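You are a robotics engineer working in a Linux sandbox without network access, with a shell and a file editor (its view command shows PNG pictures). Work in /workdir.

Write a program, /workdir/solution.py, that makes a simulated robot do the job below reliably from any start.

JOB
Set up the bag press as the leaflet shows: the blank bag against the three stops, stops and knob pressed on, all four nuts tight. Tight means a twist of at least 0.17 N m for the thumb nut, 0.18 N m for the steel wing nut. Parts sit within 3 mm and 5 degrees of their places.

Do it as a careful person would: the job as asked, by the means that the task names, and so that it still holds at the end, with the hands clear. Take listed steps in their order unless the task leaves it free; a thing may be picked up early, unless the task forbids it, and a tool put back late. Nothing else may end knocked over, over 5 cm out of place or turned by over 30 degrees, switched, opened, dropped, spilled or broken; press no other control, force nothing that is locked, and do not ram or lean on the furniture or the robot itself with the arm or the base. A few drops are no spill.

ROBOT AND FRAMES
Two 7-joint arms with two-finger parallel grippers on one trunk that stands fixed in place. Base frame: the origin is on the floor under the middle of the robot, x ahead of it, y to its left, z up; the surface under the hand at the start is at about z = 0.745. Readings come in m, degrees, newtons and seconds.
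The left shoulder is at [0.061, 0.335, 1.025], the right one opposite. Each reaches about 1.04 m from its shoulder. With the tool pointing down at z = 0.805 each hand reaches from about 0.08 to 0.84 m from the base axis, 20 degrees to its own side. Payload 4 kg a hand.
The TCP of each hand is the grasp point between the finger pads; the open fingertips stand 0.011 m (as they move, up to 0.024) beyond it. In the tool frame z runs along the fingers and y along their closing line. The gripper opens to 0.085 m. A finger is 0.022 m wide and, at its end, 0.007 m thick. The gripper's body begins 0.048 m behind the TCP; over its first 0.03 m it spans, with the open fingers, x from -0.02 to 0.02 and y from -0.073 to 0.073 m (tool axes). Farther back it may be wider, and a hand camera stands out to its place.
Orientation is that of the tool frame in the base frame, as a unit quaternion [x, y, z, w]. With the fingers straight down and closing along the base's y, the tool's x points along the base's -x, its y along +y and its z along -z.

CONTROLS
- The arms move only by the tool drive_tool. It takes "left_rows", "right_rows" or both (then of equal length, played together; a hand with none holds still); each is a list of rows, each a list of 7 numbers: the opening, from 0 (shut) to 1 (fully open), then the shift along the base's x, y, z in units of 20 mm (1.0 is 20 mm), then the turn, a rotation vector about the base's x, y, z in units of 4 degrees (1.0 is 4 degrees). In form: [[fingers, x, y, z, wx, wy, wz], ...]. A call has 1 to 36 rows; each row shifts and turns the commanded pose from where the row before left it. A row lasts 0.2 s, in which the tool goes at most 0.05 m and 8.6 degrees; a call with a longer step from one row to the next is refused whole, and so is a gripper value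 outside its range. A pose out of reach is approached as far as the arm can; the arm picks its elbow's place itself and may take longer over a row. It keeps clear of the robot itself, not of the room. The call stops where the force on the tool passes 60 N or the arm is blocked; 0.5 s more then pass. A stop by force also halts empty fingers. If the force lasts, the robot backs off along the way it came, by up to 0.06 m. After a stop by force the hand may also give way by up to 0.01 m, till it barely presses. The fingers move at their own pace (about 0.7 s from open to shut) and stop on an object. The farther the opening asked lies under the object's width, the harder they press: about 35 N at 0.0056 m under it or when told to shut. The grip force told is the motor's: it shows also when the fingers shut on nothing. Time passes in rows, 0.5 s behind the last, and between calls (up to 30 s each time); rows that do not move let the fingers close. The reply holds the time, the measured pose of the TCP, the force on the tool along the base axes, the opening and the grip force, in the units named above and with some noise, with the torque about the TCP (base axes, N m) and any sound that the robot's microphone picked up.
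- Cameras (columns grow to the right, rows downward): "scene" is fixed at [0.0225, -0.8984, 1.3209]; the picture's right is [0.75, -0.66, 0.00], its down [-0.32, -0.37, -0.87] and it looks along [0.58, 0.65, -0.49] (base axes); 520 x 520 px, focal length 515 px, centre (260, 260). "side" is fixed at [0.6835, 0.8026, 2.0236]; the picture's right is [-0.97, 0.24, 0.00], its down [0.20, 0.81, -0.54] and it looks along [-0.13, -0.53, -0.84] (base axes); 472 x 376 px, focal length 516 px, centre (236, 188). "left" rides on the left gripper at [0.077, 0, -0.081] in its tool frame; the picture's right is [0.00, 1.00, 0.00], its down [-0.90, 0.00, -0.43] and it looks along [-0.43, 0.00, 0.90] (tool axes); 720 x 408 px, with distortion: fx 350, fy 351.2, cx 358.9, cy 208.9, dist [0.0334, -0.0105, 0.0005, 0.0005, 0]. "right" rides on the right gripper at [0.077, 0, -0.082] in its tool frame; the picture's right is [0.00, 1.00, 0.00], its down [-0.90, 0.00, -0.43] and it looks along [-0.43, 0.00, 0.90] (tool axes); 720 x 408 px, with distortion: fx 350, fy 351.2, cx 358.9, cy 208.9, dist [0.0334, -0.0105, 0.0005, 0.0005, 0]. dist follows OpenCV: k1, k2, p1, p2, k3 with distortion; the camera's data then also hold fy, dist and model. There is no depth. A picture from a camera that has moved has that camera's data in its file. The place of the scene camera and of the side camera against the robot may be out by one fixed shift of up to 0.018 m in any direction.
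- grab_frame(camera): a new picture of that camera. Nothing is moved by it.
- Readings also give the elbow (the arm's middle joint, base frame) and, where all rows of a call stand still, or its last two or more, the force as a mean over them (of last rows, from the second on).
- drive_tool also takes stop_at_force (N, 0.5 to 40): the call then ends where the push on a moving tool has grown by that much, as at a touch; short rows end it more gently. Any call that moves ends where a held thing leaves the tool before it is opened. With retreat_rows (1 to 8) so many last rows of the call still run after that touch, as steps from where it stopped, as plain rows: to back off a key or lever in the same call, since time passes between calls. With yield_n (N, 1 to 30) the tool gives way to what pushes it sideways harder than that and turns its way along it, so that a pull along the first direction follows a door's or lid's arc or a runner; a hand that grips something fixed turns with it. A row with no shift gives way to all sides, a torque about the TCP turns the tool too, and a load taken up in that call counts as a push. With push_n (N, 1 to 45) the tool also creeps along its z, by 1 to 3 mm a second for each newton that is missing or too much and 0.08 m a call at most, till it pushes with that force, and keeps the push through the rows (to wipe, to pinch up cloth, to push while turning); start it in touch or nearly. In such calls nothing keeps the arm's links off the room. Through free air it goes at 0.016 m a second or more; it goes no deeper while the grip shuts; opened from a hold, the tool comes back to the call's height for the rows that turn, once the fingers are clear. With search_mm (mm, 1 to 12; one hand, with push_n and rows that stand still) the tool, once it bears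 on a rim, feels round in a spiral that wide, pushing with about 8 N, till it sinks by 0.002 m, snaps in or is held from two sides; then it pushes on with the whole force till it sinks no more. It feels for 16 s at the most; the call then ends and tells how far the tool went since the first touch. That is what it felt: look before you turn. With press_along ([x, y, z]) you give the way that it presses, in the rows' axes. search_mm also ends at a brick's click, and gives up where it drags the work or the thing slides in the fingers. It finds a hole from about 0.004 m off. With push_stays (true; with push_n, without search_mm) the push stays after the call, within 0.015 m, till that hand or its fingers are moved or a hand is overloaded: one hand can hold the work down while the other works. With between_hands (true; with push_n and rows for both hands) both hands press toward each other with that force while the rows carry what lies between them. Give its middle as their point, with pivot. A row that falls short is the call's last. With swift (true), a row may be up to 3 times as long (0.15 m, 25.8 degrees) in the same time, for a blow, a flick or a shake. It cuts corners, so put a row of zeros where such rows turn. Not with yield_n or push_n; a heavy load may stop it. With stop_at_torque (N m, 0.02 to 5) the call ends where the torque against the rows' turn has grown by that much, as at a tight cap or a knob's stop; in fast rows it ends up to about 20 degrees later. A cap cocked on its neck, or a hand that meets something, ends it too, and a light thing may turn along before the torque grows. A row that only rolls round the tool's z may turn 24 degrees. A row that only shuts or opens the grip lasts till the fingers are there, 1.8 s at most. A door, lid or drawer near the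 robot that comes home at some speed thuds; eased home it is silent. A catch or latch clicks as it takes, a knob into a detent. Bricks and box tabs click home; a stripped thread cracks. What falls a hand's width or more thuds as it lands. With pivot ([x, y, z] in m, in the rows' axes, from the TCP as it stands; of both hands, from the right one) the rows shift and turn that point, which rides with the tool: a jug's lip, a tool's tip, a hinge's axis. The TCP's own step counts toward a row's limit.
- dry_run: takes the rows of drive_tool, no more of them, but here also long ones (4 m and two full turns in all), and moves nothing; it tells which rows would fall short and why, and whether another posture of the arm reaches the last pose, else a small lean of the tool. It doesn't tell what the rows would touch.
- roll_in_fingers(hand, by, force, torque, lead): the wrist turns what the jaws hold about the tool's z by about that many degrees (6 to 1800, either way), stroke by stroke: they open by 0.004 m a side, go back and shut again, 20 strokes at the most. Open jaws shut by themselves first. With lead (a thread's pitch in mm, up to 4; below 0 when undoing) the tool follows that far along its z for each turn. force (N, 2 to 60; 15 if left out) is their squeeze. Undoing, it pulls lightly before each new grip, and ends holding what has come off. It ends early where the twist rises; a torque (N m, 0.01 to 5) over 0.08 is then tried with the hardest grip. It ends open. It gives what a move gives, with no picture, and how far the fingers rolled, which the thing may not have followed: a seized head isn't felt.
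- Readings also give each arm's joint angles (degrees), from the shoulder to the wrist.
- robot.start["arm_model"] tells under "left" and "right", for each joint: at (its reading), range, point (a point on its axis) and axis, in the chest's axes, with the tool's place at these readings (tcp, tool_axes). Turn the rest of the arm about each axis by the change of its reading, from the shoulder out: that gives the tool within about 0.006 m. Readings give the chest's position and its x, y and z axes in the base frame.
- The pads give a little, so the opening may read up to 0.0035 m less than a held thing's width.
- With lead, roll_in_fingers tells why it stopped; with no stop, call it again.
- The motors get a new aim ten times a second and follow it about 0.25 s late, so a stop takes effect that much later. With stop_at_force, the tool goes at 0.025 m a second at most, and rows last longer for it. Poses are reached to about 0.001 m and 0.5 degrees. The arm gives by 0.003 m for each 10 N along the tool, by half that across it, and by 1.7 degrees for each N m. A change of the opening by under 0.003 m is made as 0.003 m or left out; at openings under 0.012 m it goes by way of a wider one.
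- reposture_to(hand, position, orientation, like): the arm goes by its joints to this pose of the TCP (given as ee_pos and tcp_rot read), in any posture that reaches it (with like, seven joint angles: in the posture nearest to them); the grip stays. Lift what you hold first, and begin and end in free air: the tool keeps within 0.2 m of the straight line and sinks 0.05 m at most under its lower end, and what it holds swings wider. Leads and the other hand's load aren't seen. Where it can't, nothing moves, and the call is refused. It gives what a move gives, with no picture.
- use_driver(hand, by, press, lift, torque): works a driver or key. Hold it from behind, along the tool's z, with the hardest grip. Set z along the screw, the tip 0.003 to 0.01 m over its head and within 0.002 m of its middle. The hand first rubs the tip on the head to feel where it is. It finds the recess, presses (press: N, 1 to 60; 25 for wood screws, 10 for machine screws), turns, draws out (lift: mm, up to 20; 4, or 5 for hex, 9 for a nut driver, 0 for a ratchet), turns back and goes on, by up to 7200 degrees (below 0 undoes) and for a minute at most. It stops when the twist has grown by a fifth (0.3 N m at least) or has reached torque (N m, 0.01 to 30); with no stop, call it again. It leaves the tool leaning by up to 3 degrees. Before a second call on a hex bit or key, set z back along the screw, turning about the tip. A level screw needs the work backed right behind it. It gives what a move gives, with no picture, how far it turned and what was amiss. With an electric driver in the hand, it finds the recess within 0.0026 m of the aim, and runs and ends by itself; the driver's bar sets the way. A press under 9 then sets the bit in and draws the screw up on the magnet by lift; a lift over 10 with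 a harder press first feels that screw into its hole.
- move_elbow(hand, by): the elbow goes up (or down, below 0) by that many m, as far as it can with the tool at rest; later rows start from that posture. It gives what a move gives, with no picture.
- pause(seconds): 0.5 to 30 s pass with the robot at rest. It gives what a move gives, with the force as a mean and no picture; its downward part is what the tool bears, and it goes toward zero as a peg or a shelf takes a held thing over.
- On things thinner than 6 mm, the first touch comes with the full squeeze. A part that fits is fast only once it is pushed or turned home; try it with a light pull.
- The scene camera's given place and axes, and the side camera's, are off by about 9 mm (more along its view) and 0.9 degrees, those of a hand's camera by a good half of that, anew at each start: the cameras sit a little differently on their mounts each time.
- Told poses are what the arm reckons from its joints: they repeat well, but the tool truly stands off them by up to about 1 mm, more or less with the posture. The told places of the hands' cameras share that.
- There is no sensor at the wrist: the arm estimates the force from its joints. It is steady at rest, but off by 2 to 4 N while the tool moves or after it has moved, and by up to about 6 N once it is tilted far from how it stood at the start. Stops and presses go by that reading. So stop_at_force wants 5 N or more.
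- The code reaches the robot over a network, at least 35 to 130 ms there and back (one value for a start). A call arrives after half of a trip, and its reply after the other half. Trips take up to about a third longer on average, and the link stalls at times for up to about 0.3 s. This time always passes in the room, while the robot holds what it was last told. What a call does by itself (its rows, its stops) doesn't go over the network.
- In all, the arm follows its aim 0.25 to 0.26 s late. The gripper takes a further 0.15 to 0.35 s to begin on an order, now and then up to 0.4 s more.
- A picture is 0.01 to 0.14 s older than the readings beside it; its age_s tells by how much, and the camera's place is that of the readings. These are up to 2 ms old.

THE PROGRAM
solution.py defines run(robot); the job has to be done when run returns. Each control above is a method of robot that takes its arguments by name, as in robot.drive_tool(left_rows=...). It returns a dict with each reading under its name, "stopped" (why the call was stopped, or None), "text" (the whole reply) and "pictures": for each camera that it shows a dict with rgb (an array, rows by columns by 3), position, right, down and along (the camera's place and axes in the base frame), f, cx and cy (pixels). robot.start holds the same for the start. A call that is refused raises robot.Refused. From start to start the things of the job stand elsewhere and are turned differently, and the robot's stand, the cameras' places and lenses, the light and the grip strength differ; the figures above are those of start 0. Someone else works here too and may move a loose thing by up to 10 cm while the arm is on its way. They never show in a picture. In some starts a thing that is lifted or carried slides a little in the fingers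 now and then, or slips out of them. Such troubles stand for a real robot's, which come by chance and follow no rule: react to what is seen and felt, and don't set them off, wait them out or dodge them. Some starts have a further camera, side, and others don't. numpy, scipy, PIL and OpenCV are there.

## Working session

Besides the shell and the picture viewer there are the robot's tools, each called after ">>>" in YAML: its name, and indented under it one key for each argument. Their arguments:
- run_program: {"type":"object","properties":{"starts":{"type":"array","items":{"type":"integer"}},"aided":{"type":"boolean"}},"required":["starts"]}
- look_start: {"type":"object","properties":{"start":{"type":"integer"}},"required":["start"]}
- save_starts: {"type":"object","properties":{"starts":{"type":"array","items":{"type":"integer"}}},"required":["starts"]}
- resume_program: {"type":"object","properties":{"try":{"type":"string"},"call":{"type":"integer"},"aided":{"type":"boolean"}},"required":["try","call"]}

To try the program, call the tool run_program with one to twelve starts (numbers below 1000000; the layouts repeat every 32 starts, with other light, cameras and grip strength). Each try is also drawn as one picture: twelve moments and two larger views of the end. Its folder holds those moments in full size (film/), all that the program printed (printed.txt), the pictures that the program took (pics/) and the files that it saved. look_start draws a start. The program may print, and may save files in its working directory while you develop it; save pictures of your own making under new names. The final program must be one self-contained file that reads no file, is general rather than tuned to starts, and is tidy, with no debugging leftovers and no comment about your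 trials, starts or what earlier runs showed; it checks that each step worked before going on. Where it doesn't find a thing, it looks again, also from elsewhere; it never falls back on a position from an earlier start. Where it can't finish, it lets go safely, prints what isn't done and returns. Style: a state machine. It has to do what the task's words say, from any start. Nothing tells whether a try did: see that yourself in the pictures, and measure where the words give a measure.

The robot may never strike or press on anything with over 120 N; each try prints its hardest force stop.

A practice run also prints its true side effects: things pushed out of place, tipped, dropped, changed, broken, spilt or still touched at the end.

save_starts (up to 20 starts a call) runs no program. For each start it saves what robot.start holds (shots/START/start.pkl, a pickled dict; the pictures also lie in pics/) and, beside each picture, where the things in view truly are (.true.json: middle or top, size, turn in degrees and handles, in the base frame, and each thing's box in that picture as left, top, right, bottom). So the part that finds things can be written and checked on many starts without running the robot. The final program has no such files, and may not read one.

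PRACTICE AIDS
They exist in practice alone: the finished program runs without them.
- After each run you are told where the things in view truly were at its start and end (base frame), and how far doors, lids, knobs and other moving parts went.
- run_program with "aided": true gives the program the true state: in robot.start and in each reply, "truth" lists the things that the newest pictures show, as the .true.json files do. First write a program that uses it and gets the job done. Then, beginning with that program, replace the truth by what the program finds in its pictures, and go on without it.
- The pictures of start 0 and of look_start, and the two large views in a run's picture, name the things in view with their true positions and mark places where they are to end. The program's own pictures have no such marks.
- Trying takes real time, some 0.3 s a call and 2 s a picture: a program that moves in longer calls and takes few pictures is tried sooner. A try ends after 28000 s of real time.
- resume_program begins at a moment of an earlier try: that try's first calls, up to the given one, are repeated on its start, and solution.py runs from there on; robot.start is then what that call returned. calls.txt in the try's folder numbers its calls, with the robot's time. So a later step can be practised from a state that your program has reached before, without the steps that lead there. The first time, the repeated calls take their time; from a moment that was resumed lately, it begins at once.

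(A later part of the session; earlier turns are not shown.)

```bash
cd /workdir && cat src/g_plan.py
```

```text
# ---------------------------------------------------------------- planning ways and looks

SIGHT = np.array([-np.sin(np.radians(19)), 0, np.cos(np.radians(19))])


def route(world, arm, goal, load=None):
    """Waypoints from the arm's aim to the goal that keep the hand and its load clear of everything, or None."""
    hand = hand_boxes(max(arm.opening, arm.asked_opening), min(arm.opening, arm.asked_opening))

    def clearance(pose):
        if load is None:
            return world.clearance(hand, pose)
        return min(world.clearance(hand, pose, load), world.clearance(load.shape.boxes, pose @ load.in_hand, load))

    def above(pose, z, back):
        p = np.r_[pose.p[:2] + back * unit(arm.shoulder + 0.3 * X - pose.p)[:2], max(z, pose.p[2])]
        return Pose(p, pose.R)

    start = arm.aim
    ends = [(end.p, clearance(end)) for end in (start, goal)]
    ways = [[goal]] + [[above(start, z, back), above(goal, z, back), goal]
                       for z in (0.84, 0.87, 0.91, 0.96, 1.02, 1.08) for back in (0, 0.06, 0.15)]
    for enough, way in itertools.product((min(0.018, 0.005 + 0.08 * distance(start, goal)), 0.005), ways):
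        poses = [pose for pose, _ in arm.course(way, 0.015, 6)]
        spans = arm.posture(np.array([pose.p for pose in poses]), np.array([pose.R for pose in poses]))[0]
        if 0.25 < spans.min() and spans.max() < 0.73 and all(
                clearance(pose) >= min(enough, *(gap - MM + 0.2 * np.linalg.norm(pose.p - p) for p, gap in ends)) for pose in poses):
            return way
    return None


def viewpoint(world, arm, target, span, yaw=None, *but, along=Z):
    """A pose of the tool from which its camera sees the target, or None: about this far off, with this yaw, along this line."""
    options = []
    for new_yaw, tip, more in itertools.product(range(-180, 180, 15), (-20, -10, 0, 10, 20), (0, 0.04, 0.1)):
        for away in (0, 12, 24, 36):
            outward = np.cross(unit((target - arm.shoulder) * (1, 1, 0)), Z)
            R = turn(outward, away) @ turn(Z, new_yaw) @ turn(Y, -tip) @ DOWN
            turned = abs(wrap(new_yaw - (arm.yaw if yaw is None else yaw))) / (150 if yaw is None else 20)
            options.append((target - R @ (CAMERA_PLACE + (span + more) * SIGHT), R, turned + abs(tip) / 30 + away / 15 + more / 0.04))
    p, R, cost = map(np.array, zip(*options))
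    cost += arm.strain(p, R) + 5 * ramp(np.abs(R @ SIGHT @ along), 0.6, 0.25)
    around = target + box(-12, 12, -12, 12, 0, 5) * MM
    for i in np.argsort(cost)[:min(400, np.isfinite(cost).sum())]:
        pose = Pose(p[i], R[i])
        if world.clearance(hand_boxes(FULL_OPENING), pose, enough=0.03) >= 0.025 and not any(
                thing.shape.hides(thing.pose.inv(around), thing.pose.inv(pose(CAMERA_PLACE))).any()
                for thing in world.others(*but) if thing.shape.radius > 0.05 and thing.shape.gaps(thing.pose.inv([target]))[0] > 0.02):
            return pose
    return None


# ---------------------------------------------------------------- planning grasps

PLAY = 5 * MM
HOVER = 0.05
DEAREST_TRANSFER = 25
# Ways to open the fingers round a thing, the roomiest first: play on each side, shift along the closing line, and a cost.
GAPES = [(PLAY, 0, 0), (3 * MM, 0, 0.7), (3.5 * MM, 2 * MM, 1.5), (3.5 * MM, -2 * MM, 1.5)]


def footing(kind, grasps, pose, level, easy_lean):
    """By grasp and by the thing's symmetry: what the tool's lean costs; infinite where the hand would meet this level."""
    p, R = grasps.at([pose @ same for same in kind.same])
    lean = np.degrees(np.arccos(np.clip(-R[..., 2, 2], -1, 1)))
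    cost = np.where((lean < 2.6 * easy_lean) & (np.abs(R[..., 2, 1]) < 0.5), (lean / easy_lean) ** 2, np.inf)
    for width in np.unique(grasps.width):
        chosen = np.isfinite(cost) & (grasps.width == width)[:, None]
        heights = p[chosen][:, 2:] + R[chosen][:, 2] @ box_corners(hand_boxes(width + 2 * PLAY, width)).T - level
        cost[chosen] += np.where((heights[:, :48].min(1) > 1.4 * MM) & (heights[:, 48:].min(1) > 8 * MM), 0, np.inf)
    return cost


def way_out(tool):
    """The direction nearest to upward in which the fingers can leave what lies between them."""
    return unit(Z - tool.R[:, 1] * tool.R[2, 1])


def roomiest_gape(world, tool, width, *but):
    """How the fingers can open at this pose and leave it: (play, shift, cost), with an infinite cost if they cannot."""
    for play, shift, cost in GAPES:
        boxes, pose = hand_boxes(width + 2 * play, width), tool.shifted(shift * tool.R[:, 1])
        body = world.clearance(boxes[6:], pose, *but) - 4 * MM
        if body < -2 * MM:
            break
        gap = min(body, world.clearance(boxes[:6], pose, *but))
        if gap > 0.7 * MM:
            gap = min(gap, *(world.clearance(boxes, pose.shifted(rise * way_out(pose)), *but) for rise in (0.012, 0.03)))
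        if gap > 0.7 * MM:
            return play, shift, cost + ramp(gap, 4 * MM, MM)
    return 0.0, 0.0, np.inf


def steadiness(kind, resting):
    """How steadily the thing stands like this: the width of its foot against its height."""
    corners = resting(kind.shape.corners)
    foot = corners[corners[:, 2] < 0.3 * MM, :2]
    return min(np.ptp(foot @ turn(Z, yaw)[:2, 0]) for yaw in range(0, 180, 10)) / corners[:, 2].max()


class End:
    """One end of a transfer: what each grasp costs an arm with the thing at this pose."""

    def __init__(self, world, arm, thing, grasps, pose, cost, rise=HOVER):
        self.world, self.arm, self.thing, self.grasps = world, arm, thing, grasps
        self.poses = [pose @ same for same in thing.kind.same]
        self.cost, self.gapes = cost.copy(), {}
        rows, columns = np.nonzero(np.isfinite(cost))
        rotations = np.array([pose.R for pose in self.poses])[columns]
        p = np.array([pose.p for pose in self.poses])[columns] + np.einsum("nij,nj->ni", rotations, grasps.p[rows])
        R = rotations @ grasps.R[rows]
        self.cost[rows, columns] += np.maximum(arm.strain(p, R), arm.strain(p + rise * Z, R))

    def best(self, grasp):
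        """The thing's pose that suits the grasp best, with the fingers' play and shift there."""
        column = self.cost[grasp].argmin()
        return self.poses[column], *self.gapes[grasp, column]

    def check(self, grasp):
        """Charges the grasp for how near the hand comes to other things; tells whether that was known already."""
        column = self.cost[grasp].argmin()
        if (grasp, column) in self.gapes:
            return True
        tool = self.poses[column] @ self.grasps[grasp]
        *self.gapes[grasp, column], cost = roomiest_gape(self.world, tool, self.grasps.width[grasp], self.thing)
        self.cost[grasp, column] += cost
        return False


@dataclasses.dataclass
class Transfer:
    """How an arm takes a thing from one pose to another; `take` and `hold` are the tool's poses in the thing's frame."""
    arm: Arm
    start: Pose
    goal: Pose
    take: Pose
    hold: Pose
    width: float
    first_opening: float
    last_opening: float
    cost: float
    final: bool = True
    rough: bool = False


def grasp_costs(start, goal):
    return start.grasps.cost + start.cost.min(1) + goal.cost.min(1)


def cheapest_transfer(start, goal, limit=np.inf):
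    """The cheapest transfer between two ends of one arm, or None if there is none under the limit."""
    while True:
        total = grasp_costs(start, goal)
        grasp = total.argmin()
        if total[grasp] >= limit:
            return None
        if start.check(grasp) and goal.check(grasp):
            (first, play, shift), (last, last_play, last_shift) = start.best(grasp), goal.best(grasp)
            width = goal.grasps.width[grasp]
            return Transfer(start.arm, first, last, start.grasps[grasp] @ Pose(shift * Y), goal.grasps[grasp], width,
                            start.grasps.width[grasp] + 2 * play, width + 2 * (last_play - abs(last_shift)), total[grasp])


def turns_of(kind, resting, step):
    """The resting in all its distinct turns about the upright."""
    period = 360 // sum(angle_between(same.R @ resting.R[2], resting.R[2]) < 1 for same in kind.same)
    return [placed(yaw=yaw) @ resting for yaw in range(0, period, step)]


def cheapest_between(starts, goals, limit):
    """The cheapest transfer by any arm between two poses of a thing, or None if there is none under the limit."""
    chosen = None
    for start, goal in zip(starts, goals):
        chosen = cheapest_transfer(start, goal, chosen.cost if chosen else limit) or chosen
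    return chosen


def first_of_chain(stages, toll):
    """The first transfer of the cheapest chain from the first stage to the last, or None.

    Links count at their least possible cost till they are on the best chain; only then is the room for the hand checked.
    """
    costs = np.array([[end.cost.min(1) for end in stage] for stage in stages])
    grasps, known = stages[-1][0].grasps, {}
    links = np.array([(grasps.cost + cost + costs).min((1, 2)) for cost in costs])
    for _ in range(200):
        before = dijkstra(np.where(links < DEAREST_TRANSFER, links + toll, np.inf), indices=0, return_predecessors=True)[1]
        chain = [len(stages) - 1]
        while chain[0] > 0:
            chain.insert(0, before[chain[0]])
        if chain[0] < 0:
            return None
        a, b = next((link for link in itertools.pairwise(chain) if link not in known), (None, None))
        if a is None:
            return dataclasses.replace(known[0, chain[1]], final=len(chain) == 2)
        transfer = cheapest_between(stages[a], stages[b], links[a, b] + 2)
        if transfer:
            known[a, b] = transfer
        links[a, b] = transfer.cost if transfer else links[a, b] + 2
        for i in (a, b):
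            costs[i] = [end.cost.min(1) for end in stages[i]]
            links[i] = links[:, i] = np.maximum(links[i], (grasps.cost + costs[i] + costs).min((1, 2)))
    return None


def plan_transfer(world, arms, thing, goal, entry, toll):
    """The next transfer on the thing's cheapest way to the goal; every setting down on the way costs the toll."""
    kind = thing.kind
    start_footing = footing(kind, kind.takes, thing.pose, thing.pose(thing.shape.corners)[:, 2].min(), 30)
    goal_footing = footing(kind, kind.holds, goal, PLATE_LEVEL, 15)
    starts = [End(world, arm, thing, kind.takes, thing.pose, start_footing + bias) for arm, bias in arms.items()]
    goals = [End(world, arm, thing, kind.holds, goal, goal_footing, entry + 0.02) for arm in arms]
    direct = cheapest_between(starts, goals, DEAREST_TRANSFER if kind is BAG else toll + 1)
    if direct or kind is BAG:
        return direct
    spots, stages = world.free_spots(thing, [thing.place, (0.5, 0)] + [arm.easy_spot for arm in arms]), []
    for resting in kind.restings:
        stand = footing(kind, kind.holds, resting, 0, 30) + 1.5 * ramp(steadiness(kind, resting), 0.3, 0.05)
        poses = [way.shifted(spot) for way in turns_of(kind, resting, 30) for spot in spots if np.isfinite(stand).any()]
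        stages += [[End(world, arm, thing, kind.holds, pose, stand) for arm in arms] for pose in poses if world.has_room(thing, pose)]
    return first_of_chain([starts] + stages + [goals], toll)


def plan_moving_aside(world, arms, thing):
    """A transfer that sets the thing down on a free spot, lying as it does now; or None."""
    kind, resting, transfers = thing.kind, nearest_resting(thing.kind, thing.pose)[0], []
    start_footing = footing(kind, kind.takes, thing.pose, thing.pose(thing.shape.corners)[:, 2].min(), 30)
    stand = footing(kind, kind.holds, resting, 0, 30)
    for arm, bias in arms.items():
        start = End(world, arm, thing, kind.takes, thing.pose, start_footing + bias)
        spot = world.free_spots(thing, [arm.easy_spot], MAT_LEVEL)[0]
        transfers += [cheapest_transfer(start, End(world, arm, thing, kind.holds, way.shifted(spot), stand), 12)
                      for way in turns_of(kind, resting, 30) if world.has_room(thing, way.shifted(spot))]
    return min((dataclasses.replace(transfer, final=False) for transfer in transfers if transfer), key=lambda it: it.cost, default=None)


def rough_grips(thing):
    """All level closing lines across the thing, whatever its faces, and across the bar's studs: (cost, the tool's pose, the width)."""
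    points = thing.pose(thing.shape.points)
    for part in [points] + [thing.pose(stud * MM) for stud in BAR_PINS if thing.kind is BAR]:
        low, size = part.min(0), np.ptp(part, axis=0)
        for yaw, lean in itertools.product(range(0, 360, 15), (0, 15, -15, 20, -20, 30, -30, 45, -45)):
            R = turn(Z, yaw) @ turn(Y, lean) @ DOWN
            for share, ahead in itertools.product((0.15, 0.35, 0.5, 0.6, 0.72)[:5 if part is points else 3], (-12, -6, 0, 6, 12)):
                tips = low + size * (0.5, 0.5, share) + ahead * MM * unit(R[:, 0] * (1, 1, 0)) + 6 * MM * abs(R[2, 0]) * Z
                local = (points - tips) @ R
                across = local[(np.abs(local[:, 0]) < 11 * MM) & (local[:, 2] < -MM), 1]
                width = np.ptp(across) if len(across) > 5 else 0
                if 5 * MM < width < 0.07:
                    tool = Pose(tips + R @ (0, across.min() + width / 2, -fingertip(width)), R)
                    yield abs(ahead) / 6 + 3 * share + abs(lean) / 30 + width / 0.02 + 2 * (part is not points), tool, width


def plan_rough_transfer(world, arms, thing):
    """For a thing that no proper grasp reaches: a transfer that carries it, as it lies, to a freer spot; or None."""
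    grips, options, goals = list(rough_grips(thing)), [], {}
    p, R = np.reshape([tool.p for _, tool, _ in grips], (-1, 3)), np.reshape([tool.R for _, tool, _ in grips], (-1, 3, 3))
    foot = np.r_[thing.place[:2], thing.pose(thing.shape.corners)[:, 2].min()]
    for arm, bias in arms.items():
        strains = np.maximum(arm.strain(p, R), arm.strain(p + HOVER * Z, R))
        options += [(cost + bias + strain, arm, tool, width) for (cost, tool, width), strain in zip(grips, strains) if strain < np.inf]
        spot = world.free_spots(thing, [arm.easy_spot], PLATE_LEVEL if thing.kind is BAR else MAT_LEVEL)[0]
        ways = [thing.pose.turned(turn(Z, yaw), foot).shifted(spot - foot) for yaw in sorted(range(-120, 121, 15), key=abs)]
        goals[arm] = [way for way in ways if distance(way, thing.pose) > 0.05 and world.has_room(thing, way)]
    for cost, arm, tool, width in sorted(options, key=lambda option: option[0]):
        if box_gaps(tool.inv(thing.pose(thing.shape.points)), hand_boxes(width + 2 * PLAY)).min() > 2 * MM:
            (play, shift, extra), hold = roomiest_gape(world, tool, width, thing), thing.pose.inv @ tool
            for goal in goals[arm] * bool(extra < np.inf):
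                put = goal @ hold
                if arm.strain(put.p, put.R) < 2 and roomiest_gape(world, put, width, thing)[0] == PLAY:
                    return Transfer(arm, thing.pose, goal, hold @ Pose(shift * Y), hold, width, width + 2 * play, width + 2 * PLAY,
                                    cost + extra, False, True)
    return None


def plan_righting(world, arms, nut):
    """For a wing nut that lies flat: a transfer by its wing tips that stands it up so far that it drops onto its foot; or None.

    The fingers brush the ground with their corners; the lower a wing tip lies, the less they may lean.
    """
    tips = nut.pose(np.array([(-19.7, 0, 18), (19.7, 0, 18)]) * MM)
    width, floor = np.linalg.norm((tips[1] - tips[0])[:2]), world.ground(tips)[tips[:, 2].argmin()]
    across = unit((tips[1] - tips[0]) * (1, 1, 0))
    ahead = np.cross(Z, across) * np.sign(np.cross(Z, across) @ nut.pose.R[:, 2])
    height, options = tips[:, 2].min() + 1.6 * MM - floor, []
    for arm, bias in arms.items():
        spots = world.free_spots(nut, [nut.place, arm.easy_spot], MAT_LEVEL)
        for lean, short, spot, yaw in itertools.product((6, 10, 14, 20, 26, 32), (0, 8, 16, 20, 24), spots, range(-150, 181, 30)):
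            R = turn(Z, heading(ahead)) @ turn(Y, lean) @ DOWN
            tool = Pose(np.r_[tips.mean(0)[:2], floor - MM] + 3 * MM * ahead - R @ (11 * MM, 0, fingertip(width)), R)
            overlap, swing = (3 * MM * ahead - height * Z) @ R[:, 2], nut.pose.tilt - short
            goal = Pose(R=turn(Z, yaw) @ turn(np.cross(ahead, Z), swing) @ nut.pose.R)
            goal = goal.shifted(spot - goal(nut.shape.corners)[:, 2].min() * Z)
            put = goal @ nut.pose.inv @ tool
            options.append((bias + 12 * ramp(overlap, 4 * MM, 0) + (lean / 30) ** 2 + (short / 16) ** 2 + ((swing - lean) / 58) ** 4
                            + abs(yaw) / 180 + np.linalg.norm(spot - nut.place) / 0.3
                            + arm.strain(tool.p, tool.R) + arm.strain(put.p, put.R), arm, tool, goal))
    for cost, arm, tool, goal in sorted((option for option in options if option[0] < np.inf), key=lambda option: option[0])[:300]:
        (play, shift, extra), hold = roomiest_gape(world, tool.raised(4 * MM), width, nut), nut.pose.inv @ tool
        if extra < np.inf and roomiest_gape(world, goal @ hold, width, nut)[0] == PLAY:
            return Transfer(arm, nut.pose, goal, hold @ Pose(shift * Y), hold, width, width + 2 * play, width + 2 * PLAY, cost + extra, False)
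    return None


def plan_putting_aside(world, arm, thing):
    """A pose in which the arm can set down the thing as it now holds it, or None."""
    options = []
    hand = hand_boxes(arm.opening + 2 * PLAY, arm.opening)
    for spot, resting, same, yaw in itertools.product(world.free_spots(thing, [thing.place, arm.easy_spot]),
                                                      thing.kind.restings, thing.kind.same, range(0, 360, 30)):
        pose = placed(*spot, yaw) @ resting @ same
        tool = pose @ thing.in_hand.inv
        lean = angle_between(tool.R[:, 2], -Z)
        if lean < 70:
            options.append((lean / 20 + np.linalg.norm(spot - thing.place) / 0.2 + arm.strain(tool.p, tool.R), pose))
    for cost, pose in sorted(options, key=lambda option: option[0]):
        if np.isfinite(cost) and world.has_room(thing, pose) and world.clearance(hand, pose @ thing.in_hand.inv, thing) > 0.3 * MM:
            return pose
    return None


# ---------------------------------------------------------------- planning presses and strokes

def fingertip_stance(world, arms, point, *but, reach=np.zeros(3)):
    """An arm and a pose at which its shut fingertips stand on the point, or None; they can go on by `reach`, flat side first."""
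    options, yaws = [], heading(reach) + np.array([90, -90]) if reach.any() else range(0, 360, 15)
    for (arm, bias), yaw, lean in itertools.product(arms.items(), yaws, (0, 12, -12, 22, -22, 32, -32, 42, -42)):
        R = turn(Z, yaw) @ turn(Y, lean) @ DOWN
        corner = np.array([6.35 * MM * np.sign(-R[2, 0]) * (lean != 0), 0, fingertip(0) - 4.65 * MM])
        p = point + 4.65 * MM * Z - R @ corner
        strain = arm.strain(np.array([p, p + reach, p + 0.03 * Z]), np.array([R] * 3)).max()
        options.append((bias + strain + (lean / 22) ** 2 + abs(wrap(yaw - arm.yaw)) / 360, arm, Pose(p, R)))
    for cost, arm, pose in sorted(options, key=lambda option: option[0]):
        if np.isfinite(cost) and all(world.clearance(hand_boxes(0), pose.shifted(shift + 4 * MM * Z), *but) > 3 * MM
                                     for shift in (0 * reach, reach)):
            return arm, pose
    return None


def hover_pose(world, arm, thing, tool, landmarks):
    """A pose near this one of the tool from which its camera sees most of the landmarks past the held thing."""
    ahead = unit(tool.R[:, 0] * (1, 1, 0))
    hand, options = hand_boxes(arm.opening), [(0.0, tool)]
    for (back, aside), rise in itertools.product(((0.05, 0), (0.03, 0), (0, 0), (0.02, 0.07), (0.02, -0.07), (-0.04, 0.05), (-0.04, -0.05)),
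                                                 (0, 0.03, 0.07)):
        pose = tool.shifted(-back * ahead + aside * np.cross(Z, ahead) + rise * Z)
        held, eye = pose @ thing.in_hand, pose(CAMERA_PLACE)
        if arm.strain(pose.p, pose.R) < np.inf and min(world.clearance(hand, pose, thing), world.clearance(thing.shape.boxes, held, thing)) > 0.01:
            sight = pose.inv(landmarks) - CAMERA_PLACE
            shown = (np.abs(np.degrees(np.arctan2(-sight[:, 0], sight[:, 2])) - 25) < 27) & (np.abs(sight[:, 1]) < 0.9 * sight[:, 2])
            for shape, at in ((thing.shape, held), (finger_shape(round(arm.opening / MM)), pose)):
                shown &= ~shape.hides(at.inv(landmarks), at.inv(eye), 3 * MM)
            options.append(((shown * unit(eye - landmarks)[:, 2] / np.linalg.norm(sight, axis=1)).sum(), pose))
    return max(options, key=lambda option: option[0])[1]


class Strokes:
    """The tool's poses round a nut, by their yaw; the lean either turns with the nut or stays toward the shoulder."""

    def __init__(self, world, arm, nut, height, opening, lean, carried):
        self.arm, self.lean, self.carried = arm, lean, carried
        self.tips, self.reach = nut.pose.p + height * Z, fingertip(0.022)
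        self.outward = unit((nut.pose.p - arm.shoulder) * (1, 1, 0))
        yaws = heading(self.outward) + np.arange(-160, 161, 10)
        poses = [self.at(yaw) for yaw in yaws]
        free = [arm.strain(pose.p, pose.R) < 2.6 and arm.posture(pose.p + 0.035 * Z, pose.R)[0] < 0.7295 and abs(arm.winding(pose, yaw)) < 166
                and world.clearance(hand_boxes(opening), pose, nut) > 2 * MM for pose, yaw in zip(poses, yaws)]
        runs = [[yaw for _, yaw in run] for ok, run in itertools.groupby(zip(free, yaws), key=lambda pair: pair[0]) if ok]
        run = max(runs, key=len, default=[0])
        self.last, self.first = run[0], run[-1]

    def at(self, yaw, rise=0.0):
        if self.carried:
            R = turn(Z, yaw) @ turn(Y, self.lean) @ DOWN
        else:
            R = turn(np.cross(self.outward, Z), self.lean) @ turn(Z, yaw) @ DOWN
        return Pose(self.tips + rise * Z - self.reach * R[:, 2], R)

    def sweep(self, start, end, rise, gently=False, **options):
        """Turns the tool from one yaw to another."""
        step = 8 if gently or self.carried and self.lean else 20
        yaws = np.linspace(start, end, 2 + int(abs(end - start) / step))
        self.arm.move(self.at(start, rise)) if distance(self.arm.aim, self.at(start, rise)) > 0.2 * MM else None
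        return self.arm.move(*[self.at(yaw, rise) for yaw in yaws[1:]], swing=step + 0.3, **options)


def plan_strokes(world, arms, nut, height, opening, carried):
    """The widest and least leaning strokes that an arm can make round the nut, or None."""
    leans = (0, -10, -16, -22, -28, 22) if carried else (0, 4, 8, 12, 16)
    enough = 60 if carried else 230
    options = []
    for (arm, bias), lean in itertools.product(arms.items(), leans):
        strokes = Strokes(world, arm, nut, height, opening, lean, carried)
        if strokes.first - strokes.last >= enough:
            options.append((bias + abs(lean) / 6 + 300 / (strokes.first - strokes.last), strokes))
    return min(options, key=lambda option: option[0], default=(0, None))[1]
```

```bash
cd /workdir && cat src/c_arm.py && cat exp/wing.py exp/lean.py
```

```text
# ---------------------------------------------------------------- the arms

def tool_rotation(yaw, lean=(0, 0, 0)):
    """The tool pointing down with its camera toward the yaw, then leant by a level rotation vector."""
    return Rotation.from_rotvec(lean, degrees=True).as_matrix() @ turn(Z, yaw) @ DOWN


def yaw_and_lean(R):
    lean = unit(np.cross(-Z, R[:, 2])) * angle_between(-Z, R[:, 2])
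    return heading(Rotation.from_rotvec(lean, degrees=True).inv().apply(R[:, 0])), lean


def distance(a, b):
    """One figure for how far two poses lie apart: a degree counts as a millimetre."""
    return np.linalg.norm(a.p - b.p) + np.linalg.norm(rotation_vector(a.R @ b.R.T)) * MM


class Arm:
    """One arm with its gripper and its camera."""

    def __init__(self, robot, side):
        self.robot, self.side = robot, side
        self.outward = -Y if side == "right" else Y
        self.shoulder = SHOULDER * (1, self.outward[1], 1)
        self.easy_spot = 0.75 * self.shoulder + 0.45 * X
        self.news = ""
        self.read(robot.start)
        self.aim, self.yaw = self.pose, yaw_and_lean(self.pose.R)[0]
        self.asked_opening = self.opening
        self.told_camera = self.pose.inv @ View(robot.start["pictures"][side]).told
        self.mount, self.grey = Pose(), np.ones(3)
        self.missed = []

    def read(self, reply):
        def value(name):
            return np.array(reply[f"{self.side}_{name}"], float)

        self.reply = reply
        self.news += reply.get("text") or ""
        self.pose = Pose(value("ee_pos"), Rotation.from_quat(value("tcp_rot")).as_matrix())
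        self.opening, self.force, self.torque = float(value("opening")), value("contact_force"), value("ft_torque")
        self.elbow, self.joints = value("elbow"), value("joint angles")

    def posture(self, p, R):
        """With the elbow upright: the wrist's distance from the shoulder, and its twist, bend and winding."""
        def signed(a, b, about):
            return np.degrees(np.arctan2((np.cross(a, b) * about).sum(-1), (a * b).sum(-1)))

        along = R[..., 2]
        reach = p - WRIST_BEHIND * along - self.shoulder
        span = np.linalg.norm(reach, axis=-1, keepdims=True)
        elbow_axis = unit(np.cross(Z, reach))
        cosine = np.clip((span ** 2 + FOREARM ** 2 - UPPER_ARM ** 2) / (2 * span * FOREARM), -1, 1)
        forearm = (cosine * reach - np.sqrt(1 - cosine ** 2) * np.cross(reach, elbow_axis)) / span
        hinge = unit(np.cross(forearm, along))
        return span[..., 0], signed(elbow_axis, hinge, forearm), signed(forearm, along, hinge), signed(hinge, -R[..., 1], -along)

    def strain(self, p, R):
        """How awkward these poses are for the arm: 0 where it is at ease, infinite out of its reach."""
        span, twist, bend, wind = self.posture(p, R)
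        strain = (ramp(span, 0.7, 0.726) + ramp(span, 0.3, 0.255) + 2 * ramp(bend, 22, 8) + ramp(bend, 100, 112)
                  + ramp(np.abs(twist), 60, 115) + 0.3 * ramp(np.abs(wind), 90, 155) + 2 * ramp(np.abs(wind), 155, 180))
        for pose in self.missed:
            strain = strain + 8 * (np.linalg.norm(p - pose.p, axis=-1) < 0.06) * ((R * pose.R).sum((-2, -1)) > 2.7)
        apart = np.linalg.norm((p - WRIST_BEHIND * R[..., 2] - self.shoulder * (1, -1, 1))[..., :2], axis=-1)
        return np.where((span > 0.255) & (span < 0.726) & (bend < 112) & (np.abs(twist) < 115) & (apart > 0.21), strain, np.inf)

    def winding(self, pose, yaw):
        """How far the wrist is wound at this pose with this unwrapped yaw."""
        plain = yaw - heading(pose.p - WRIST_BEHIND * pose.R[:, 2] - self.shoulder)
        return plain + np.clip(wrap(self.posture(pose.p, pose.R)[3] - plain), -60, 60)

    def course(self, waypoints, pace=0.045, swing=8.0):
        """Poses from the aim through the waypoints, a row apart, each with its unwrapped yaw."""
        here, yaw = self.aim, self.yaw
        steps = []
        for there in waypoints:
            lean = yaw_and_lean(here.R)[1]
            new_yaw, new_lean = yaw_and_lean(there.R)
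            new_yaw = yaw + wrap(new_yaw - yaw)
            if np.linalg.norm(there.p - here.p) > 0.1 or abs(new_yaw - yaw) > 20:
                new_yaw -= 360 * round(self.winding(there, new_yaw) / 360)
            sweep = abs(new_yaw - yaw) + np.linalg.norm(new_lean - lean)
            count = int(np.ceil(max(np.linalg.norm(there.p - here.p) / pace, sweep / swing, 1e-6)))
            for s in np.arange(1, count + 1) / count:
                part_yaw = yaw + s * (new_yaw - yaw)
                steps.append((Pose(here.p + s * (there.p - here.p), tool_rotation(part_yaw, lean + s * (new_lean - lean))), part_yaw))
            here, yaw = there, new_yaw
        return steps

    def rows(self, poses):
        return [[float(np.clip(self.asked_opening / FULL_OPENING, 0, 1)), *((b.p - a.p) / 0.02).tolist(),
                 *(rotation_vector(b.R @ a.R.T) / 4).tolist()] for a, b in zip([self.aim] + poses, poses)]

    def drive(self, rows, **options):
        self.read(self.robot.drive_tool(**{f"{self.side}_rows": rows}, **options))
        return self.reply["stopped"]

    def take_pose_as_aim(self):
        """After a call that ended elsewhere than planned: the last joint tells which way the wrist is wound."""
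        self.aim, self.yaw = self.pose, yaw_and_lean(self.pose.R)[0]
        self.yaw += 360 * round((-self.outward[1] * self.joints[6] - self.winding(self.pose, self.yaw)) / 360)

    def move(self, *waypoints, opening=None, pace=0.045, swing=8.0, **options):
        """Goes through the waypoints; tells whether nothing stopped it.  The aim follows the robot's commanded pose."""
        if opening is not None:
            self.asked_opening = opening
        steps = self.course(waypoints, pace, swing)
        for first in range(0, len(steps), 36):
            poses = [pose for pose, _ in steps[first:first + 36]]
            stopped = self.drive(self.rows(poses), **options)
            if stopped and "row's line" in stopped and "stop_at_force" in options:
                along = unit(poses[-1].p - ([self.aim] + poses)[-2].p)
                self.aim = poses[-1].shifted(along * (along @ (self.pose.p - poses[-1].p)))
                return False
            if stopped or "now the measured one" in self.reply["text"]:
                self.take_pose_as_aim()
                return False
            self.aim, self.yaw = steps[first + len(poses) - 1]
        log_miss(self)  #DEV
        return True

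    def trim(self):
        """In free air, takes up half of what the aim and the measured pose have drifted apart."""
        half_turn = Rotation.from_rotvec(rotation_vector(self.pose.R @ self.aim.R.T) / 2, degrees=True).as_matrix()
        self.aim = Pose((self.aim.p + self.pose.p) / 2, half_turn @ self.aim.R)

    def set_opening(self, opening):
        self.asked_opening = opening
        if self.drive(self.rows([self.aim])) and "now the measured one" in self.reply["text"]:
            self.take_pose_as_aim()

    def let_go(self, opening):
        """Opens the fingers; tells the twist about the upright that they bore till then."""
        twist = self.torque[2]
        self.set_opening(opening)
        return twist - self.torque[2]

    def feel_down(self, force):
        """Presses down, feels round in a spiral where it bears on a rim, and eases off a push that stays."""
        self.drive(self.rows([self.aim] * 2), push_n=force, search_mm=4, press_along=[0, 0, -1])
        self.take_pose_as_aim()
        if not self.reply["stopped"] and np.linalg.norm(self.force) > 5:
            self.aim = self.pose.shifted(-GIVE_PER_NEWTON * self.force)
            self.move(self.pose, pace=0.004)

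    def raise_elbow(self):
        """Brings the elbow back upright if it has swung aside."""
        reach = self.pose.p - WRIST_BEHIND * self.pose.R[:, 2] - self.shoulder
        along = unit(reach)
        bulge = self.elbow - self.shoulder - along * (along @ (self.elbow - self.shoulder))
        upright = unit(Z - along * along[2]) * np.linalg.norm(bulge)
        if angle_between(bulge, upright) > 25 and upright[2] - bulge[2] > 0.012:
            self.read(self.robot.move_elbow(hand=self.side, by=float(upright[2] - bulge[2])))
            self.take_pose_as_aim()

    def unwind(self):
        """From free air, goes by its joints to an easy posture high over the bench; where it finds no way, it tries others."""
        for ahead, up in ((0.36, 0.09), (0.36, 0.06), (0.42, 0.09), (0.32, 0.12), (0.42, 0.04)):
            home = Pose(self.shoulder + (ahead, 0, up), DOWN)
            with contextlib.suppress(self.robot.Refused):
                self.read(self.robot.reposture_to(hand=self.side, position=home.p.tolist(), like=[0, 15, 0, 85, 0, 80, 0],
                                                  orientation=Rotation.from_matrix(home.R).as_quat().tolist()))
                self.aim, self.yaw = home, 0.0
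                return

    def picture(self):
        """A picture is older than the camera's place that comes with it, so the arm is given time to come to rest."""
        time.sleep(0.3)
        return self.robot.grab_frame(camera=self.side)["pictures"][self.side]

    def view(self, picture, opening=None):
        view = View(picture, self.mount, self.grey)
        view.hand = view.told @ self.told_camera.inv
        view.blockers = [(finger_shape(round((opening or self.opening) / MM)), view.hand, 0.6 * MM)]
        return view

    def look(self):
        return self.view(self.picture())
W=dict(tips=10,depth=0,gap=20,lean=0,dir=0)
def plan_strokes(world, arms, nut, height, opening, carried):
    arm=[a for a in arms if a.side=='right'][0]
    s=Strokes(world,arm,nut,10*MM,opening,0,False)
    s.lean=W['lean']; s.outward=turn(Z,W['dir'])@X
    s.tips=nut.pose.p+(W['tips']+W['depth'])*MM*Z; s.reach=fingertip(0.022)-W['depth']*MM
    return s
def tighten(self,ecc):
    gap=W['gap']*MM; off=np.degrees(np.arctan(W['gap']/22)-np.arcsin(1.7/np.hypot(11,W['gap']/2)))
    strokes, rise = self.begin_strokes(10 * MM, 0.047, False); rise=0; strokes.tips=strokes.tips+ecc
    arm, wings, last, tight = self.arm, self.thing.pose.yaw, strokes.last + 15, 0
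    entry=lambda: strokes.first - (strokes.first - wings) % 180
    yaw = entry(); self.straddle(strokes, yaw, rise, 0.03); out=[]
    for n in range(3):
        arm.set_opening(gap); lags=[]; ops=[]
        if arm.opening > 0.026: out.append('across'); arm.set_opening(0.047); break
        through = strokes.sweep(yaw, last, 0, True, stop_at_torque=0.4)
        def note(): lags.append(np.linalg.norm((arm.pose.p-strokes.at(arm.yaw).p)[:2])/MM); ops.append(arm.opening/MM)
        note()
        for _ in range(0 if through else 5):
            if arm.torque[2] < 0.42: arm.move(strokes.at(arm.yaw - 3, 0)); note()
        wings, twist = arm.yaw + off, arm.let_go(0.047)
        out.append((round(wings%180),round(float(twist),2),round(float(max(lags)),1),round(min(ops)),round(max(ops))))
        tight = tight + 1 if twist > 0.26 else 0
        if tight == 2 or max(lags)>5: break
        strokes.sweep(arm.yaw, entry(), 0); yaw = entry()
    arm.move(arm.aim.raised(0.04), pace=0.015)
    return tight,out
def find(self):
    for k in range(2):
        if self.sight_in_place(self.look_at(self.thing.place,0.17,None,self.thing)): return True
        self.track_plate()
def loosen(self):
    W.update(tips=10,depth=0,lean=0)
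    strokes,_=self.begin_strokes(10*MM,0.047,False); arm=self.arm; wings=self.thing.pose.yaw
    yaw=strokes.last+20+(wings-strokes.last-20)%180
    self.straddle(strokes,yaw,0,0.03); arm.set_opening(0.018); strokes.sweep(yaw,yaw+32+60,0,True); arm.set_opening(0.047); arm.move(arm.aim.raised(0.04), pace=0.015)
    self.thing.pose=self.thing.pose@placed(yaw=60)
def HOOK(job):
    rng=np.random.default_rng(CONF.get('seed',0))
    job.steps=[s for s in leaflet_steps() if s.kind is WING_NUT][:1]; job.thing=[t for t in job.world.all(WING_NUT) if t.base][0]; job.thing.base=None
    for d,e in CONF['cases']:
        for tips,depth,gap,lean in CONF['configs']:
            if time.time()-_S['t0']>CONF['real']: return 'end'
            try:
                if not find(job): print('lost'); return 'end'
                p=job.goal.p-job.thing.pose.p; job.world.shift(job.world.plate,Pose(-p*(1,1,0)))
                loosen(job)
                W.update(tips=tips,depth=depth,gap=gap,lean=lean,dir=d)
                print((tips,depth,gap,lean),d,e,*tighten(job,np.r_[e,0]*MM))
            except Trouble as t:
                print('trouble',t); job.arm.take_pose_as_aim(); job.arm.set_opening(0.047); job.arm.move(job.arm.aim.raised(0.04),pace=0.015)
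    return 'end'
_ps=plan_strokes
def plan_strokes(world, arms, nut, height, opening, carried):
    if carried: return _ps(world, arms, nut, height, opening, carried)
    o=[(bias,s) for arm,bias in arms.items() for s in [Strokes(world,arm,nut,height,opening,12,False)] if s.first-s.last>=230]
    return min(o,key=lambda x:x[0])[1] if o else _ps(world, arms, nut, height, opening, carried)
```

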